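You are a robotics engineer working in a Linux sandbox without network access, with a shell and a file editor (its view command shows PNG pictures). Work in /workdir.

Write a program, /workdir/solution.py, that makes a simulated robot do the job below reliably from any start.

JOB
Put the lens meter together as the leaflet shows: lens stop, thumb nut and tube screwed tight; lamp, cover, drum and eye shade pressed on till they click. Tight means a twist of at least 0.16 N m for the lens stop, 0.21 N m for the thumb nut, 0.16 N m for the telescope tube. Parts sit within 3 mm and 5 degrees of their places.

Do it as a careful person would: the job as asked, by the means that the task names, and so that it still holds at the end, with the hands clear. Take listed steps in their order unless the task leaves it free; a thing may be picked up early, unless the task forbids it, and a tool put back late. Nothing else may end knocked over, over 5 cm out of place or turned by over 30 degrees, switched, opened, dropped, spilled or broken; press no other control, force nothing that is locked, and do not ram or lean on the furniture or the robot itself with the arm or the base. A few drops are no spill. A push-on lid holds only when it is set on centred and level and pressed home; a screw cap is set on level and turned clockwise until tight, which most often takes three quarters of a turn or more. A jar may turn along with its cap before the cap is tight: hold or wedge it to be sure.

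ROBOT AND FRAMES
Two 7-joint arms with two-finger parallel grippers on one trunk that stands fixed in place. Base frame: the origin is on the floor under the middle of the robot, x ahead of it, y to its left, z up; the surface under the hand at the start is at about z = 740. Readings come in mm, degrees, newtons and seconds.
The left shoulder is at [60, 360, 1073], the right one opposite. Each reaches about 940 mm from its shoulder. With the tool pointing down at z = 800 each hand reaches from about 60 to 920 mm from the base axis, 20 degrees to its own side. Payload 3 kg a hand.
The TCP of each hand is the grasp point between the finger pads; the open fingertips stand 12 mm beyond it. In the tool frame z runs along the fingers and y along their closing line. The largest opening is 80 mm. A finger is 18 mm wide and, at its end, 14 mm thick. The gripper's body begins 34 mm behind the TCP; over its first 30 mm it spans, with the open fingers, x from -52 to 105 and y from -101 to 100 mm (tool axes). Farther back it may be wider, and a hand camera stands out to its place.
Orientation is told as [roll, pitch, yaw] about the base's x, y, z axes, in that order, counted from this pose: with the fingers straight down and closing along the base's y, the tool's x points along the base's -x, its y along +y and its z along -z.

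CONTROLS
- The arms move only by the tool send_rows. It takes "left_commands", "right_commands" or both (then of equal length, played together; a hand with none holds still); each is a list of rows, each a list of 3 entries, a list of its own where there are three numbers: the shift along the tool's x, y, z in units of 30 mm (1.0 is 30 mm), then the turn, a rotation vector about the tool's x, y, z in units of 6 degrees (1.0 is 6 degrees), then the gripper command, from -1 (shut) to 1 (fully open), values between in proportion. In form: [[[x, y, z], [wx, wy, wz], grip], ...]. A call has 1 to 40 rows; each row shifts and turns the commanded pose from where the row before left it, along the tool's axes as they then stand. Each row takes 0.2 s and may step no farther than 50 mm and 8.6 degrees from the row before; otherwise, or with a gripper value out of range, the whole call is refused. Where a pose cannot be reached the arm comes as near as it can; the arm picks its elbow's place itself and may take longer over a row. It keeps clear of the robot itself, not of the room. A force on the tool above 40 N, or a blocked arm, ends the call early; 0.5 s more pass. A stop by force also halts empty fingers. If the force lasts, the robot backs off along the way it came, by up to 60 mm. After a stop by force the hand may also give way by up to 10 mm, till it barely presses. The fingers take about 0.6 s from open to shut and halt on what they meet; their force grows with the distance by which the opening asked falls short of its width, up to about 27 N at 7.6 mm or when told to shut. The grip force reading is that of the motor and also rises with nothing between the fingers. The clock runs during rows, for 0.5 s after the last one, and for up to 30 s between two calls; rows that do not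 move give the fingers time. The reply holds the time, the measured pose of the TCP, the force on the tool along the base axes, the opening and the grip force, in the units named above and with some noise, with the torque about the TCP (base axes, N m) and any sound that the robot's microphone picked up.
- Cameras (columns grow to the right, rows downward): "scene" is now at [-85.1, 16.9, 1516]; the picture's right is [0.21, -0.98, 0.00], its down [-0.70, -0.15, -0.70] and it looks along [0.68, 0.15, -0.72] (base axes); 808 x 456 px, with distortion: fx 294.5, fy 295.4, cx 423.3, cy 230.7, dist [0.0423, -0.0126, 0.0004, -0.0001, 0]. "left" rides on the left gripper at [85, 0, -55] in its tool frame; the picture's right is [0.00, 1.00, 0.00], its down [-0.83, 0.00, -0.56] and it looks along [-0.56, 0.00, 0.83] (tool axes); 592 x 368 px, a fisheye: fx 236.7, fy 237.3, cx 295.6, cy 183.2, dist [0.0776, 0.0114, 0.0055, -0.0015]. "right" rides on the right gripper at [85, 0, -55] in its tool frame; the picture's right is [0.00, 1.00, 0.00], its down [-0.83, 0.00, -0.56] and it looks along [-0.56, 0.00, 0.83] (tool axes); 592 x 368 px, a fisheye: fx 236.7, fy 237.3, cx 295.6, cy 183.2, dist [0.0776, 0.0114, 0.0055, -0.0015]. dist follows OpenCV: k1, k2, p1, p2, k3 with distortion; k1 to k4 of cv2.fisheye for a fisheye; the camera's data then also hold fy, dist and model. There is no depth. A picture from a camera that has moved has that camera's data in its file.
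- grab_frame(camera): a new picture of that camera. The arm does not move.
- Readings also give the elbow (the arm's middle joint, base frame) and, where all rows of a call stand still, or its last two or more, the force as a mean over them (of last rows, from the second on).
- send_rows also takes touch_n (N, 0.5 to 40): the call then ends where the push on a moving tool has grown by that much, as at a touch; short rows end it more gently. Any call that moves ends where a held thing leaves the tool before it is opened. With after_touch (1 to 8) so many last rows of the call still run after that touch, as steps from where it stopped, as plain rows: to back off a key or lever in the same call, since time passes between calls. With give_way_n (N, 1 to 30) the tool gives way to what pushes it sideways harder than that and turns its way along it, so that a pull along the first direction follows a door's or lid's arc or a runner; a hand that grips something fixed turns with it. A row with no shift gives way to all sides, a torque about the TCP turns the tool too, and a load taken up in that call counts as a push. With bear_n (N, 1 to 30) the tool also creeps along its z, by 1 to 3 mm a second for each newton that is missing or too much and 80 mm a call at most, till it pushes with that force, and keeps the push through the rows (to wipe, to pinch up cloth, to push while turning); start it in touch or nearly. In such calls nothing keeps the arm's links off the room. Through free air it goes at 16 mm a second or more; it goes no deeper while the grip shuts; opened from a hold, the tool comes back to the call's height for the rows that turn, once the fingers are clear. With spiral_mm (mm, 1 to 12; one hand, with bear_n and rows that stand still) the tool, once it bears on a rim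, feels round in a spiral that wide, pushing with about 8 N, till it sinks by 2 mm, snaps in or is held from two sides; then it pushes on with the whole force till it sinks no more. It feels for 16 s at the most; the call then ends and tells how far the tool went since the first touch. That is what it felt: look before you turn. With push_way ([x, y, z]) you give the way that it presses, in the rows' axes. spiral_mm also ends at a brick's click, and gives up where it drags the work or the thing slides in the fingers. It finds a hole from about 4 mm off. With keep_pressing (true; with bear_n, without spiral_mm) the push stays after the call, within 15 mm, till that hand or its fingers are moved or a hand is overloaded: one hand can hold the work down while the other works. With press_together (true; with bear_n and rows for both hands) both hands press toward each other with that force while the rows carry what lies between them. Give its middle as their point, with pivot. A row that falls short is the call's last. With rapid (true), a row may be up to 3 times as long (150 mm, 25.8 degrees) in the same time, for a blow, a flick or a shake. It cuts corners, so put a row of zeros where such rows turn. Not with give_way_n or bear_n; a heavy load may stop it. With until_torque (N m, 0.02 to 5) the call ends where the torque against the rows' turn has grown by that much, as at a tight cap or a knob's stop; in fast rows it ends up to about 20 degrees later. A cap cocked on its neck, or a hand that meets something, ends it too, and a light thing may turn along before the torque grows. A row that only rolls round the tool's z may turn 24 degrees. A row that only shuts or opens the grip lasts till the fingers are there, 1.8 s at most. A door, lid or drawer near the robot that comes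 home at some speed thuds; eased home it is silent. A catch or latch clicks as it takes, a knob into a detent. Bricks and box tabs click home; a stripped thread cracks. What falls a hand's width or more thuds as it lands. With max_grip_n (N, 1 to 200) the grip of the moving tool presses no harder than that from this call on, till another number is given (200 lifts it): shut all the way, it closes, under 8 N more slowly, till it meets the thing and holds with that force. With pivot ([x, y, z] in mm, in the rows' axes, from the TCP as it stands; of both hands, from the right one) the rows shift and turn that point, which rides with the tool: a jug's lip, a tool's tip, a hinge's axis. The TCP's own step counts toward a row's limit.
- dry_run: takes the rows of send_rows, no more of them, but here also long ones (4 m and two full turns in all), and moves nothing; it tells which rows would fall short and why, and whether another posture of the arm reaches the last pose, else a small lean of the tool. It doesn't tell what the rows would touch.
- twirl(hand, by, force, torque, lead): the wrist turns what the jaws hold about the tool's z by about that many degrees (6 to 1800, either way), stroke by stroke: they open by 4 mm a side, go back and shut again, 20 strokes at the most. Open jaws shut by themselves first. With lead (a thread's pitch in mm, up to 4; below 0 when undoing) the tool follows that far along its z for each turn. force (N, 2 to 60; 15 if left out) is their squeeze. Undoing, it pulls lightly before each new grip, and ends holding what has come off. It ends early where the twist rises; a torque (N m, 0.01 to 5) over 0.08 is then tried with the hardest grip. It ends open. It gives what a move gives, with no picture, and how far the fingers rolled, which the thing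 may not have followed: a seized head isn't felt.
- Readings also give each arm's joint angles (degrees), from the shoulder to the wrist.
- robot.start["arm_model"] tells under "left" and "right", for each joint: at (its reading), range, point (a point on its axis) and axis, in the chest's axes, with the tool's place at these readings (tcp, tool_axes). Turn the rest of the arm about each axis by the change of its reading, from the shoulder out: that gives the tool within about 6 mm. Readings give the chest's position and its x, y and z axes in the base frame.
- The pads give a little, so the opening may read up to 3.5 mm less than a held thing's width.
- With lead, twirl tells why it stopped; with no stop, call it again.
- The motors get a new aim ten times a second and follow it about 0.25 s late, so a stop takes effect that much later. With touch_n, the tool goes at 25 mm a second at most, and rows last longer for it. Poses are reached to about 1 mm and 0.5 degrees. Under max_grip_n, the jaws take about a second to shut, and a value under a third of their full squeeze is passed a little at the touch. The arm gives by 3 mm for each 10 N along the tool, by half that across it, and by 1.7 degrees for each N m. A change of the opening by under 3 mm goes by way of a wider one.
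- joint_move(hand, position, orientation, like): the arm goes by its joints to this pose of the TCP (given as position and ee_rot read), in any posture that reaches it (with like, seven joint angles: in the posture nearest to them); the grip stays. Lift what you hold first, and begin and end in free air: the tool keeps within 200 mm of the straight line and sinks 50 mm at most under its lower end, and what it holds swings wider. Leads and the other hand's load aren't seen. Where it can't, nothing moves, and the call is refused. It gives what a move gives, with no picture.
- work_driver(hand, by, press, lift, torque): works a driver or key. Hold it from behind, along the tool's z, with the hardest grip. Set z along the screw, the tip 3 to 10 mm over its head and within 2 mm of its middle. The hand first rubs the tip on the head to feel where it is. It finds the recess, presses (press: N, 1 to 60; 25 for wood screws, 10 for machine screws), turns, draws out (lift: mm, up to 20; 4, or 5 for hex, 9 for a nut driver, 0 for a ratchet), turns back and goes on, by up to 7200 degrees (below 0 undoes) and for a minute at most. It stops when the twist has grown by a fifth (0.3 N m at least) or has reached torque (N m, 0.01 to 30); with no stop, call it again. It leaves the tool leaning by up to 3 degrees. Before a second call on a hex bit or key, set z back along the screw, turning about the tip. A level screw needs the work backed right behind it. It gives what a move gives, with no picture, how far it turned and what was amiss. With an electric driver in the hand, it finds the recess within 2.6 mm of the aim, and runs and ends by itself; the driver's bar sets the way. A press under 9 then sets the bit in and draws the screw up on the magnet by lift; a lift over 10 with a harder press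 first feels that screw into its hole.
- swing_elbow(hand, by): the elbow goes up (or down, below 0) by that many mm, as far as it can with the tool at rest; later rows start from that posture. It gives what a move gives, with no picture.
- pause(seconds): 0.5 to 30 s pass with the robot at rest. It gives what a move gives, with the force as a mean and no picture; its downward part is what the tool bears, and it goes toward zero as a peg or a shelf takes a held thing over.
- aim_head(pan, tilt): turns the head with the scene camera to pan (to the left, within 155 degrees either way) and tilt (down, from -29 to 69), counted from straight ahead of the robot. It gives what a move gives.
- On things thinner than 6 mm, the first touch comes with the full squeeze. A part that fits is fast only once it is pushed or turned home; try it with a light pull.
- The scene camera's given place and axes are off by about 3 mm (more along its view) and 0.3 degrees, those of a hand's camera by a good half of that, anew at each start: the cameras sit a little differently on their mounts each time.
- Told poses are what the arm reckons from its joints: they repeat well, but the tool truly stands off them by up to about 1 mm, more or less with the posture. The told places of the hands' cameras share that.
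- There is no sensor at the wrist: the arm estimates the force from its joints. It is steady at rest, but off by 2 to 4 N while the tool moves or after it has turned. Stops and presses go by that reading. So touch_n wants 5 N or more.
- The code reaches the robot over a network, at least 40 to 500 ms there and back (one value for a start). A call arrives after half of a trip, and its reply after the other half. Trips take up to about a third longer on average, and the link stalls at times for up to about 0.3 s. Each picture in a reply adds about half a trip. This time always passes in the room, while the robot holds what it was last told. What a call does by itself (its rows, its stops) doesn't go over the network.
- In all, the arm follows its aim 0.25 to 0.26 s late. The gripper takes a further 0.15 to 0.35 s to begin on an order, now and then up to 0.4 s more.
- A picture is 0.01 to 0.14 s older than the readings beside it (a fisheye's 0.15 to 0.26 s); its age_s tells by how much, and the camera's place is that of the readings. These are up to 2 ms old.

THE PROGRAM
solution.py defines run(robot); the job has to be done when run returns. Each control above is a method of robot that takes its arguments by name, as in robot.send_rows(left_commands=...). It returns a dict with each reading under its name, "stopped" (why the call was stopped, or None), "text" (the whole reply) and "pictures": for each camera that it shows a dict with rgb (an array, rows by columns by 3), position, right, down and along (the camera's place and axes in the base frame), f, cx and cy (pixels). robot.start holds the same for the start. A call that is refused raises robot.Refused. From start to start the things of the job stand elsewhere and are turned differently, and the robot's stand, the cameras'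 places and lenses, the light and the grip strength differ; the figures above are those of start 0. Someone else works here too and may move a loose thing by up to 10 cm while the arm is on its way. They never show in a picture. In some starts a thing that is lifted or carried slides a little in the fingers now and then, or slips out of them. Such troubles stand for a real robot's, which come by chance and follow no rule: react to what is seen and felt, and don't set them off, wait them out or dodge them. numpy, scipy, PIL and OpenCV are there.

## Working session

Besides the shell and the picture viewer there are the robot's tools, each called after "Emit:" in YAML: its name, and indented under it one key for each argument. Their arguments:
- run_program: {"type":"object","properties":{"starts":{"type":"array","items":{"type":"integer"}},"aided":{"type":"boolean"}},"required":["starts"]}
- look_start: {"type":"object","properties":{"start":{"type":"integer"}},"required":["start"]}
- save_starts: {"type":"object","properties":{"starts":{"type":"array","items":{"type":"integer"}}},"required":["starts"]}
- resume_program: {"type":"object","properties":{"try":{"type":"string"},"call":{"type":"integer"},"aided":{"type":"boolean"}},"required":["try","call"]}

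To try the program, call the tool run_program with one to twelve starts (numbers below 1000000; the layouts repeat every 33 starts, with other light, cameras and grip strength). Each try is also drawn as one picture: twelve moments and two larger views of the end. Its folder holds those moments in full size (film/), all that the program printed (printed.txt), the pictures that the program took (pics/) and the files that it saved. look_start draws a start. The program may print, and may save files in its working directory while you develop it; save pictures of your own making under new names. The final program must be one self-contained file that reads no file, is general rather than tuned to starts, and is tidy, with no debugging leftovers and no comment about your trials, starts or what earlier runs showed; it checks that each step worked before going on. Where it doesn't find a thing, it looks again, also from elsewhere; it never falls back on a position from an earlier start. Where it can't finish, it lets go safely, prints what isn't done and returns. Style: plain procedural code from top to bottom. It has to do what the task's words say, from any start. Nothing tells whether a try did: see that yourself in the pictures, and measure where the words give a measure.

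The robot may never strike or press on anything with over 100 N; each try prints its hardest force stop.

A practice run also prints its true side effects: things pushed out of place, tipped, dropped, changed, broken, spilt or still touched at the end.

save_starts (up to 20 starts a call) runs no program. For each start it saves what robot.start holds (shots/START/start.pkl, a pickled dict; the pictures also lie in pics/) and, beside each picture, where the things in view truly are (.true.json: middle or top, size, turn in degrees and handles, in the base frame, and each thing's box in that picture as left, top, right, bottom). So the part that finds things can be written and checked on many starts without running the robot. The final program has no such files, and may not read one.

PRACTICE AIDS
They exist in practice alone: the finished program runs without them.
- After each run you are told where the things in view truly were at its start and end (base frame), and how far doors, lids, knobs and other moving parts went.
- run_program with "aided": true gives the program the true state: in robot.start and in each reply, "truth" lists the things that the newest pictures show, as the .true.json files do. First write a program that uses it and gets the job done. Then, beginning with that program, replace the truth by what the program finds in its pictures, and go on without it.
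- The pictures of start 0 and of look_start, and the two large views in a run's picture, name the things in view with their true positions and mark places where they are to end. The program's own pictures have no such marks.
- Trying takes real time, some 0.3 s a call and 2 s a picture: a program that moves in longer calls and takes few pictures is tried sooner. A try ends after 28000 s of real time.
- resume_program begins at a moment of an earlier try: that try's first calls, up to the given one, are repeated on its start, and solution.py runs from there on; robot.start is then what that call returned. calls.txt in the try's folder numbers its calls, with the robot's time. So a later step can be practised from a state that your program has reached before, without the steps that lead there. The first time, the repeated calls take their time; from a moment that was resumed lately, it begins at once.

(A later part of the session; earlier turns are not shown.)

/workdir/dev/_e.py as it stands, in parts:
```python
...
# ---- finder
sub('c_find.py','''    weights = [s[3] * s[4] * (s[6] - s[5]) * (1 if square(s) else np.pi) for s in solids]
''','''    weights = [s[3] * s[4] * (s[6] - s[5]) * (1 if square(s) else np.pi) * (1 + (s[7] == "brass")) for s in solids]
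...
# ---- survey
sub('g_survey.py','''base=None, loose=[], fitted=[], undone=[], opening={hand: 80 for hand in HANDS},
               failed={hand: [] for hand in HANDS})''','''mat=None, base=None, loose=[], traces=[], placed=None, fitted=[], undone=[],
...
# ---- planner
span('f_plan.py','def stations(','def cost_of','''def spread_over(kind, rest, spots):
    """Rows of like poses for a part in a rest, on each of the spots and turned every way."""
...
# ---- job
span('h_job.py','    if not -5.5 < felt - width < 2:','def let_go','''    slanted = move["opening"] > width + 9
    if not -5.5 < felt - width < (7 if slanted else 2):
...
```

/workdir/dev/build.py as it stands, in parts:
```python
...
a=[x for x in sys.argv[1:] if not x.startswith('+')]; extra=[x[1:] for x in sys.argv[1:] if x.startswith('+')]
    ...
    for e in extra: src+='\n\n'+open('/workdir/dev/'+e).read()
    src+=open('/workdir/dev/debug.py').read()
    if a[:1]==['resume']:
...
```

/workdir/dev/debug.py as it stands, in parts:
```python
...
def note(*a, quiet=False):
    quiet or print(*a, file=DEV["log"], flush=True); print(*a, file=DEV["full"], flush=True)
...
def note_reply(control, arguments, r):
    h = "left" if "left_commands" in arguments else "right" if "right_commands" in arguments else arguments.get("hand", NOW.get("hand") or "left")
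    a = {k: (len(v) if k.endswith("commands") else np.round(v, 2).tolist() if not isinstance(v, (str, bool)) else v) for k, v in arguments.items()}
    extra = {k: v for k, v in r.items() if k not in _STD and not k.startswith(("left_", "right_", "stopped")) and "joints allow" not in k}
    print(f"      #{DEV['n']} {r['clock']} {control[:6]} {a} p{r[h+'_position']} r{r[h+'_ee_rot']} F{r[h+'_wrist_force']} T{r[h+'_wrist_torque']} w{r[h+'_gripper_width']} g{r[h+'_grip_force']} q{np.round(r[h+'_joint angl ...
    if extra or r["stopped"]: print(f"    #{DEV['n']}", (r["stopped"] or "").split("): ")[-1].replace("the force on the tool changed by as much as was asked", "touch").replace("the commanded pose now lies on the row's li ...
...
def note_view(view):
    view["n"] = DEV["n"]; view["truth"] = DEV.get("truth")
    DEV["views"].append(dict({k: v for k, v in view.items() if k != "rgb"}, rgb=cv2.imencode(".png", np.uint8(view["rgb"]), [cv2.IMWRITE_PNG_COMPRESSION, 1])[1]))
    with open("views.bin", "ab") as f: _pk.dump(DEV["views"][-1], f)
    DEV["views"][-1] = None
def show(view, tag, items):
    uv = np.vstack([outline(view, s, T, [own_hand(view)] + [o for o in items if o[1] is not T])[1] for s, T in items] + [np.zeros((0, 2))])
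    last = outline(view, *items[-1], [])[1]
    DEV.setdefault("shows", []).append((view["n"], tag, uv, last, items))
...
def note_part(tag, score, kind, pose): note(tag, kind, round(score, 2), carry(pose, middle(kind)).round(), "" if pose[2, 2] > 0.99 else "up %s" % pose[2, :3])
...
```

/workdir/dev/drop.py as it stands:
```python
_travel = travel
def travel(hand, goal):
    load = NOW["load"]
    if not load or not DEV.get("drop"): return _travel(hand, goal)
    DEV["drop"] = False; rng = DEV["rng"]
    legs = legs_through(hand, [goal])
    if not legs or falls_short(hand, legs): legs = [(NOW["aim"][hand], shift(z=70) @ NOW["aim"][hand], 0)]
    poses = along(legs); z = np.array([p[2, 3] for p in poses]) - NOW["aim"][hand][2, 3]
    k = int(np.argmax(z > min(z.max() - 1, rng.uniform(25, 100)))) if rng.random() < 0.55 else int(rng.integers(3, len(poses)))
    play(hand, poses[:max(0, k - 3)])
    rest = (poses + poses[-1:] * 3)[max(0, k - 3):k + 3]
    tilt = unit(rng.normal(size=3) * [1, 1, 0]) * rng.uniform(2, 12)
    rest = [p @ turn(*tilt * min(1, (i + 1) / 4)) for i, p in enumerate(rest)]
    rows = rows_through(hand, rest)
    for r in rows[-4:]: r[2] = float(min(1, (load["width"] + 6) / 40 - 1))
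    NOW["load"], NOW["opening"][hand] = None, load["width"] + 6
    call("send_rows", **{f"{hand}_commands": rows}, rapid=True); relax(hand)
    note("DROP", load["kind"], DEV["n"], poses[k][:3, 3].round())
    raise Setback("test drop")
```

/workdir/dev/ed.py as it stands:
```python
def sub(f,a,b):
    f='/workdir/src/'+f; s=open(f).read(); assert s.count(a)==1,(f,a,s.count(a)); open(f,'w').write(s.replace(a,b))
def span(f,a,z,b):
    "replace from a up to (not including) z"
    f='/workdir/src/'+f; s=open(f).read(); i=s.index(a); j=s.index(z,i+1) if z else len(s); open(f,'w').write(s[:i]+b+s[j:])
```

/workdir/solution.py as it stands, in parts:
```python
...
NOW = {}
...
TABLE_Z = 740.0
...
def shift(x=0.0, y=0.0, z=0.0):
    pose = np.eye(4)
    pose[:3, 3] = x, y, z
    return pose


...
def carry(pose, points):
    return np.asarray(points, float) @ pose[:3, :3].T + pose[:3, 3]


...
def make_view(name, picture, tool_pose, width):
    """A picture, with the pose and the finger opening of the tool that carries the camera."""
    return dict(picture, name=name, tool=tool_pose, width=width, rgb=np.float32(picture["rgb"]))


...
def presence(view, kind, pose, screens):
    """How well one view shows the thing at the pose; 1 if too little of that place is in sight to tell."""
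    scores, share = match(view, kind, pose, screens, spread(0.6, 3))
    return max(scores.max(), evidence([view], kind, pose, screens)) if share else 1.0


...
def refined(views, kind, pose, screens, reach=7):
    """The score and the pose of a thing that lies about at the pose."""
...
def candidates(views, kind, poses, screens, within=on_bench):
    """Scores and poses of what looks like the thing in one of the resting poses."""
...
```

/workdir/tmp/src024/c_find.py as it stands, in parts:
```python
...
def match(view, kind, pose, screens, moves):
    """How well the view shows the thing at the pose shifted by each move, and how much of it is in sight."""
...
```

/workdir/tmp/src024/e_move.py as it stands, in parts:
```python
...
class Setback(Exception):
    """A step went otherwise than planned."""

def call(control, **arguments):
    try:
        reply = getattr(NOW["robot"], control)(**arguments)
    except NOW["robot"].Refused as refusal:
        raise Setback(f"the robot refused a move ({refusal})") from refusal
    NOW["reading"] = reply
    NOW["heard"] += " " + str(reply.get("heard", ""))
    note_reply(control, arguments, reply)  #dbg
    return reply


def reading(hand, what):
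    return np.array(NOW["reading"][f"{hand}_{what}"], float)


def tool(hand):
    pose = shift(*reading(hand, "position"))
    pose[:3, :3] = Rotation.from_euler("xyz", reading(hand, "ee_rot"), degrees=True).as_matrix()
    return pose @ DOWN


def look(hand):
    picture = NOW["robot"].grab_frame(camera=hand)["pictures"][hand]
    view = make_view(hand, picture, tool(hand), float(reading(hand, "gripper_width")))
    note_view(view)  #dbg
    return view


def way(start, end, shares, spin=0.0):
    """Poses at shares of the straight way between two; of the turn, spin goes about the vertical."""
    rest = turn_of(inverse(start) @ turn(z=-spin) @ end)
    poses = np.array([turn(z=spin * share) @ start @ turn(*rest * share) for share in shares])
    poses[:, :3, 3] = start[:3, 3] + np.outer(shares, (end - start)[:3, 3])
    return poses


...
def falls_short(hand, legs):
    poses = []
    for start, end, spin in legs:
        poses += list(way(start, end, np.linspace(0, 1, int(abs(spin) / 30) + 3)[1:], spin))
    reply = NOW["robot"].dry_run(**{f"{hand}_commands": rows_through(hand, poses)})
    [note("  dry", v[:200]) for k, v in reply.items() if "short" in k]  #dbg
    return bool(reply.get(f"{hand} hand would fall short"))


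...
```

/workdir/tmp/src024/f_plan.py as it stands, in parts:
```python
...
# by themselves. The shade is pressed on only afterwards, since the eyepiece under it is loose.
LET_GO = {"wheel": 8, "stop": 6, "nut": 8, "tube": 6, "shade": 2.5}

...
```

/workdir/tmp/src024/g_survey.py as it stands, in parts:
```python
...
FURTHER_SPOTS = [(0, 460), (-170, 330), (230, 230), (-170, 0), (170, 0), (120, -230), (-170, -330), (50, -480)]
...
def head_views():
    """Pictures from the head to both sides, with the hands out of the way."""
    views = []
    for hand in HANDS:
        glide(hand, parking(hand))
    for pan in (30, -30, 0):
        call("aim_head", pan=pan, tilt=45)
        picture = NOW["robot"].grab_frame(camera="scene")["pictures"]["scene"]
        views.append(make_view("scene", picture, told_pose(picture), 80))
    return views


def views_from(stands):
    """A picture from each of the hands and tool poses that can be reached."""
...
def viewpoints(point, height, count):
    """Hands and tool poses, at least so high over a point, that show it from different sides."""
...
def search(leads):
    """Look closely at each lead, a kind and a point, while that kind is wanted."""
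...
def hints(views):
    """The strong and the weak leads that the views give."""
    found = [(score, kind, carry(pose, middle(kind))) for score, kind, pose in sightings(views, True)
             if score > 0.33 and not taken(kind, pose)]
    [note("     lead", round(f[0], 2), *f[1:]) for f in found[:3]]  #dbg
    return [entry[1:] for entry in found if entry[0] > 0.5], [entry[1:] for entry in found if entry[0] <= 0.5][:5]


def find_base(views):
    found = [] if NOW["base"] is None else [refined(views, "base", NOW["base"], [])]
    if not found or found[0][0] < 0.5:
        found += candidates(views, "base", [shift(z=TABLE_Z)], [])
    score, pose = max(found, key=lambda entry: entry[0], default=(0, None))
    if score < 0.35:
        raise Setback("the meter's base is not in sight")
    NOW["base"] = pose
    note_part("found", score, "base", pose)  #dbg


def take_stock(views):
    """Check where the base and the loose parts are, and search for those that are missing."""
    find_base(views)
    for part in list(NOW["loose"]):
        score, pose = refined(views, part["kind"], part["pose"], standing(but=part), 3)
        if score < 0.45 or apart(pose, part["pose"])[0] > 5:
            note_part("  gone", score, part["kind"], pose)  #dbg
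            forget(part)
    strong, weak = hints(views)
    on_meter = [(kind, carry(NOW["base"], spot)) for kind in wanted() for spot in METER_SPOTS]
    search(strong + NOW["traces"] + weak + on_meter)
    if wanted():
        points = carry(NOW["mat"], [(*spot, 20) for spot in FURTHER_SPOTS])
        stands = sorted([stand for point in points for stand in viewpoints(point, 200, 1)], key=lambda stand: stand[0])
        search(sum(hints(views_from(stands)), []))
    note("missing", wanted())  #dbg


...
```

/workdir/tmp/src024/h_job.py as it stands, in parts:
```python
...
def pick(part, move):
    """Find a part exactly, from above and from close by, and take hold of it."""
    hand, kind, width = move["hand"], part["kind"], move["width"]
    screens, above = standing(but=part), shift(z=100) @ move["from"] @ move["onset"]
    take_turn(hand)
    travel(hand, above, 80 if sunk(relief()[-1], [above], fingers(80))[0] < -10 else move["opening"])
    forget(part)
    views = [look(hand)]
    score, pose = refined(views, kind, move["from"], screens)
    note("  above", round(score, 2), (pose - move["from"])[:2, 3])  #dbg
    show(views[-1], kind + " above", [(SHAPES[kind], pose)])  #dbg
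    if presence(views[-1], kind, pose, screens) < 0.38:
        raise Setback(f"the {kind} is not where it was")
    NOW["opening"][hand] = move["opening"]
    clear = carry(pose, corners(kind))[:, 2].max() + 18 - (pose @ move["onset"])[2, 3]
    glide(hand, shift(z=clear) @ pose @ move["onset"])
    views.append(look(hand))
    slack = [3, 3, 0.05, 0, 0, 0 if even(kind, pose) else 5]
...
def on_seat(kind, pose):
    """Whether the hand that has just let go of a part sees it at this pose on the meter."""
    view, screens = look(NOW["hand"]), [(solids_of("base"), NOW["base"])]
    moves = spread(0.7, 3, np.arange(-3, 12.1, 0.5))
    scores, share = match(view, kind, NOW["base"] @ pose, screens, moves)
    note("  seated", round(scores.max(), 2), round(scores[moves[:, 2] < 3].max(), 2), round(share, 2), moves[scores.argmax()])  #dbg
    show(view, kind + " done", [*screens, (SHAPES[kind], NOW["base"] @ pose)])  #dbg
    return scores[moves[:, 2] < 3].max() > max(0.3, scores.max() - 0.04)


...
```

```bash
cd /workdir && cat > dev/_t.py <<'EOF'
from ed import *
span('e_move.py','def call(control','def reading(','''def ask(control, **arguments):
    try:
        return getattr(NOW["robot"], control)(**arguments)
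    except NOW["robot"].Refused as refusal:
        raise Setback(f"the robot refused {control} ({refusal})") from refusal


def call(control, **arguments):
    """Work a control, and note the readings and sounds that come back."""
    reply = NOW["reading"] = ask(control, **arguments)
    NOW["heard"] += " " + str(reply.get("heard", ""))
    note_reply(control, arguments, reply)  #dbg
    return reply


''')
span('e_move.py','def look(hand)','def way(','''def look(hand):
    picture = ask("grab_frame", camera=hand)["pictures"][hand]
    return make_view(hand, picture, tool(hand), float(reading(hand, "gripper_width")))


''')
sub('e_move.py','NOW["robot"].dry_run(**{','ask("dry_run", **{')
sub('g_survey.py','NOW["robot"].grab_frame(camera="scene")','ask("grab_frame", camera="scene")')
sub('f_plan.py','LET_GO = {"wheel": 8,','LET_GO = {"battery": 2, "wheel": 8,')
span('g_survey.py','def find_base(views)','def take_stock','''def further_views():
    points = carry(NOW["mat"], [(*spot, 20) for spot in FURTHER_SPOTS])
    stands = [stand for point in points for stand in viewpoints(point, 200, 1)]
    return views_from(sorted(stands, key=lambda stand: stand[0]))


def base_in(views):
    """The pose in which the views show the base, or None."""
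    found = [] if NOW["base"] is None else [refined(views, "base", NOW["base"], [])]
    if not found or found[0][0] < 0.5:
        found += candidates(views, "base", [shift(z=TABLE_Z)], [])
    note("base scores", [round(f[0], 2) for f in found])  #dbg
    return max([(0.35, None), *found], key=lambda entry: entry[0])[1]


def find_base(views):
    pose = base_in(views)
    if pose is None:
        pose = base_in(views + further_views())
    if pose is None:
        raise Setback("the meter's base is not in sight")
    NOW["base"] = pose
    note_part("found", 0, "base", pose)  #dbg


''')
sub('g_survey.py','''        points = carry(NOW["mat"], [(*spot, 20) for spot in FURTHER_SPOTS])
        stands = sorted([stand for point in points for stand in viewpoints(point, 200, 1)], key=lambda stand: stand[0])
        search(sum(hints(views_from(stands)), []))
''','''        search(sum(hints(further_views()), []))
''')
sub('h_job.py','''    score, pose = refined(views, kind, move["from"], screens)
    note("  above", round(score, 2), (pose''','''    pose = refined(views, kind, move["from"], screens)[1]
    note("  above", round(presence(views[-1], kind, pose, screens), 2), (pose''')
EOF
cd dev && python _t.py && cd .. && sed -i "s|src='\\\\n\\\\n'.join(open(f).read() for f|src='\\\\n\\\\n'.join(open(f).read().strip('\\\\n')+'\\\\n' for f|" dev/build.py && sed -n 4p dev/build.py && python dev/build.py final && cat > dev/lint.py <<'EOF'
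import ast,re,collections
s=open('/workdir/solution.py').read(); t=ast.parse(s)
loads=collections.Counter(n.id for n in ast.walk(t) if isinstance(n,ast.Name) and isinstance(n.ctx,ast.Load))
top=set()
for n in t.body:
    names=[n.name] if isinstance(n,(ast.FunctionDef,ast.ClassDef)) else [x.id for x in n.targets] if isinstance(n,ast.Assign) else [(a.asname or a.name) for a in n.names] if isinstance(n,(ast.Import,ast.ImportFrom)) else []
    for x in names:
        if x in top: print('dup',x)
        top.add(x)
        if not loads[x]: print('unused',x)
import builtins
for f in t.body:
    if isinstance(f,ast.FunctionDef):
        st={n.id for n in ast.walk(f) if isinstance(n,ast.Name) and isinstance(n.ctx,ast.Store)}|{a.arg for a in ast.walk(f) if isinstance(a,ast.arg)}|{g.name for g in ast.walk(f) if isinstance(g,ast.FunctionDef) and g is not f}
        ld={n.id for n in ast.walk(f) if isinstance(n,ast.Name) and isinstance(n.ctx,ast.Load)}
        if st-ld-{'_'}: print(f.name,'unused local',st-ld-{'_'})
        if ld-st-top-set(dir(builtins)): print(f.name,'UNDEFINED',ld-st-top-set(dir(builtins)))
        if st&top: print(f.name,'shadows',st&top)
for i,l in enumerate(s.split('\n'),1):
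    if len(l)>120 or l!=l.rstrip(): print('line',i,len(l))
print('blank runs',len(re.findall(r'\n{4,}',s)), 'words', re.findall(r'(?i)dbg|debug|trial|truth|open\(|pickle',s))
EOF
python dev/lint.py
```

```text
src='\n\n'.join(open(f).read().strip('\n')+'\n' for f in sorted(glob.glob('/workdir/src/[a-z]_*.py')))
2010 lines
unused run
in_picture shadows {'inside'}
span shadows {'skin'}
line_points shadows {'along'}
creases shadows {'corners'}
outline shadows {'along'}
nearest_edges shadows {'middle'}
likeness shadows {'along'}
find_mat shadows {'match', 'inside'}
match shadows {'inside'}
ask UNDEFINED {'refusal'}
grip_cost shadows {'along'}
views_from UNDEFINED {'setback'}
on_seat unused local {'share'}
assemble UNDEFINED {'setback'}
run UNDEFINED {'setback'}
blank runs 0 words []
```

```bash
cd /workdir && cat > dev/_t.py <<'EOF'
from ed import *
import re
def ren(f,fn,a,b):
    p='/workdir/src/'+f; s=open(p).read(); i=s.index('def '+fn+'('); j=s.index('\n\n\n',i)
    open(p,'w').write(s[:i]+re.sub(r'\b'+a+r'\b',b,s[i:j])+s[j:])
ren('b_fit.py','span','skin','swell')
ren('b_fit.py','creases','corners','ends')
ren('b_fit.py','nearest_edges','middle','here')
ren('c_find.py','find_mat','match','cover')
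for f,a,b in (('g_survey.py',r'\binside\(','enclosed('),('e_move.py',r'\balong\(','eased_legs(')):
    p='/workdir/src/'+f; s=open(p).read(); open(p,'w').write(re.sub(a,b,s))
sub('h_job.py','scores, share = match(view, kind, NOW["base"] @ pose, screens, moves)','scores = match(view, kind, NOW["base"] @ pose, screens, moves)[0]')
sub('h_job.py',', 2), round(share, 2), moves[scores.argmax()])',', 2), moves[scores.argmax()])')
s=open('/workdir/dev/debug.py').read()
s=s.replace('def show(view, tag','''_look = look
def look(hand):
    view = _look(hand); note_view(view); return view
def show(view, tag''')
open('/workdir/dev/debug.py','w').write(s)
EOF
cd dev && python _t.py && cd .. && python dev/build.py final && python dev/lint.py; grep -n "inside(\|along(" dev/*.py | head; sed -n 1,200p dev/mock.py | cut -c1-180 | head -90
```

```text
2010 lines
unused run
ask UNDEFINED {'refusal'}
views_from UNDEFINED {'setback'}
assemble UNDEFINED {'setback'}
run UNDEFINED {'setback'}
blank runs 0 words []
dev/_e.py:72:span('g_survey.py','def overlap(','def find_base','''def inside(solids, points):
dev/_e.py:86:    points = carry(pose, points[inside(SHAPES[kind], points)])
dev/_e.py:87:    return any(inside(solids, carry(inverse(at), points)).mean() > 0.2
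dev/drop.py:8:    poses = along(legs); z = np.array([p[2, 3] for p in poses]) - NOW["aim"][hand][2, 3]
dev/geo.py:41:def inside(prims,Q,m):
dev/geo.py:51:    return ~inside(prims,P[:,None]+d[:,None]*t[:,None],0.1).any(1)
"""mock.py START [slip-kinds...]: logic test of solution.py on a crude kinematic stand-in"""
from env import *
import types, runpy
s=int(sys.argv[1]); slips=list(sys.argv[2:]); rng=np.random.default_rng(s)
world(s); d=NOW['reading']; NOW['failed']={h:[] for h in HANDS}
for k in wanted(): NOW['loose'].append(dict(kind=k,pose=shift(*free_spots(k,relief(),np.arange(-100,130,20),1)[0])))
parts=NOW['loose']; base=NOW['base']; mat=NOW['mat']
T={h:tool(h) for h in HANDS}; W={h:80. for h in HANDS}; H={h:None for h in HANDS}; S=dict(t=0.,hard=True)
Minv=np.linalg.inv(np.float32([[1/3,1,-0.5],[1/3,-1,-0.5],[1/3,0,1]]))
def col(p): l,_,r,b,_,_=PAINTS[p or 'steel']; return np.exp(np.array([l+4.85+(0.25 if p in(None,'steel') else 0),r,b])@Minv)-10
def render(h):
    pic=dict(d['pictures'][h]); v=make_view(h,pic,T[h],W[h]); px=lattice(np.arange(592),np.arange(368))[...,:2].swapaxes(0,1).reshape(-1,2)
    rays=to_rays(v,px); eye=eye_pose(v)[:3,3]; D=np.full(len(rays),np.inf); C=np.tile([150.,138,116],(len(rays),1))
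    pads=[("box",0.4,sd*(W[h]/2+4.1),17.5,8.2,-5.6,10,"black") for sd in(-1,1)]
    for sol,P in [(SHAPES['mat'],mat),(SHAPES['base'],base),(pads,T[h])]+[(SHAPES[p['kind']],p['pose']) for p in parts]:
        q=carry(P,creases(sol,4.)[:,:3]); c=unit(q.mean(0)-eye); m=np.flatnonzero(rays@c>(unit(q-eye)@c).min()-0.003)
        if not len(m): continue
        dep,wh=cast(sol,P,eye,rays[m]); ok=dep<D[m]; m,dep,wh=m[ok],dep[ok],wh[ok]; D[m]=dep
        loc=carry(inverse(P),eye+rays[m]*dep[:,None]); A=np.array([x[1:7] for x in sol],float)[wh]
        flat=np.minimum(abs(loc[:,2]-A[:,4]),abs(loc[:,2]-A[:,5]))<0.1; xs=abs(abs(loc[:,0]-A[:,0])-A[:,2]/2)<0.1
        C[m]=np.array([col(x[7]) if x[7] or not hollow(x) else col('black') for x in sol])[wh]*np.where(flat,1.08,np.where(xs,0.72,0.86))[:,None]
    pic['rgb']=np.uint8(np.clip(cv2.GaussianBlur(C.reshape(368,592,3),(0,0),0.8)+rng.normal(0,1.5,(368,592,3)),0,255)); return pic
def reply(stopped=None,**k):
    r=dict(d,stopped=stopped,clock=round(S['t'],1),**k); r.pop('arm_model')
    for h in HANDS:
        r[h+'_position']=T[h][:3,3].round(1).tolist(); r[h+'_ee_rot']=Rotation.from_matrix((T[h]@DOWN)[:3,:3]).as_euler('xyz',degrees=True).round(1).tolist(); r[h+'_gripper_width']
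        r[h+'_wrist_torque']=[0,0,0.4 if H[h] and S['hard'] else 0]
    return r
class Refused(Exception): pass
def send_rows(touch_n=None,rapid=False,max_grip_n=None,bear_n=None,spiral_mm=None,push_way=None,**k):
    (key,rows),=k.items(); h=key.split('_')[0]; assert 1<=len(rows)<=40; json.dumps(rows)
    if max_grip_n: S['hard']=max_grip_n>50
    for sh,tu,g in rows:
        if np.linalg.norm(sh)*30>50*(1+2*rapid) or np.linalg.norm(tu)*6>8.6*(1+2*rapid): print('ROW TOO LONG',sh,tu); raise Refused('row too long')
    S['t']+=0.8
    for sh,tu,g in rows:
        S['t']+=0.2; old=T[h]; T[h]=T[h]@shift(*np.array(sh)*30)@turn(*np.array(tu)*6); w=(g+1)*40
        if H[h] and w>W[h]:
            p=H[h][0]; H[h]=None
            if p.get('seat') is not None: p['pose'][2,3]=p['seat']
        if not H[h]:
            for p in parts if w<W[h]-3 else []:
                ws=[max(W[h]/2-cast(SHAPES[p['kind']],p['pose'],carry(T[h],(x,sd*W[h]/2,z)),-sd*T[h][None,:3,1])[0][0] for x in(-8,-4,0,4,8) for z in(-6,0,6,11)) for sd in(-1,1)] i
                if sum(ws)>w: W[h]=sum(ws); H[h]=(p,shift(0,(ws[0]-ws[1])/2,0)@inverse(T[h])@p['pose'],T[h][2,3])
            if not H[h]: W[h]=w
        if H[h]:
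            p=H[h][0]; p['pose']=T[h]@H[h][1]
            if p['kind'] in slips and T[h][2,3]>H[h][2]+25:
                slips.remove(p['kind']); R=rests(p['kind']); H[h]=None; W[h]=0.; NOW['loose']=[q for q in parts if q is not p]; c=p['pose'][:2,3].copy()
                while 1:
                    p['pose']=shift(*c+rng.normal(0,25,2),740)@turn(z=rng.uniform(0,360))@R[rng.integers(1,len(R))]
                    if relief()[0][cells(carry(p['pose'],corners(p['kind'])))].max()<741: break
                print('DROP',p['kind'],carry(p['pose'],middle(p['kind'])),p['pose'][2,:3]); return reply('the held thing left the tool')
            for kind,seat,e in STEPS:
                off=carry(inverse(base),p['pose'][:3,3])-seat
                if kind==p['kind'] and np.hypot(*off[:2])<2 and off[2]<LET_GO.get(kind,0)+2 and p['pose'][2,2]>0.99:
                    p['seat']=740+seat[2]; dz=LET_GO.get(kind,0)-off[2]
                    if touch_n and dz>0 and kind!='wheel':
                        T[h]=shift(z=dz)@T[h]; p['pose']=T[h]@H[h][1]; return reply("touch; row's line",**({'heard':'snap'} if kind in PRESSED else {}))
    return reply()
def joint_move(hand,position,orientation,like): T[hand]=rd({'_position':position,'_ee_rot':orientation},''); return reply()
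robot=types.SimpleNamespace(start=d,Refused=Refused,send_rows=send_rows,joint_move=joint_move,dry_run=lambda **k:{},pause=lambda seconds:reply(),grab_frame=lambda camera:{'pictures
os.makedirs(f'/workdir/runs/mock{s}',exist_ok=True); os.chdir(f'/workdir/runs/mock{s}'); os.system('rm -f *')
runpy.run_path('/workdir/solution.py')['run'](robot)
```

```bash
cd /workdir && sed -i 's/along(legs)/eased_legs(legs)/' dev/drop.py && cd dev && (time OMP_NUM_THREADS=1 timeout 550 python mock.py 3 drum > ../tmp/m3.txt 2>&1 &  OMP_NUM_THREADS=1 timeout 550 python mock.py 7 > ../tmp/m7.txt 2>&1; wait); tail -20 ../tmp/m3.txt ../tmp/m7.txt
```

```text
real	1m12.393s
user	1m10.160s
sys	0m1.617s
tail: option used in invalid context -- 2
```

```bash
cd /workdir && cat tmp/m3.txt tmp/m7.txt; cp -r src tmp/src025; cp solution.py tmp/final025.py
```

```text
DROP drum [749.72 110.51 756.47] [-1.  0.  0.]
Setback: the drum slipped.
All done.
All done.
```

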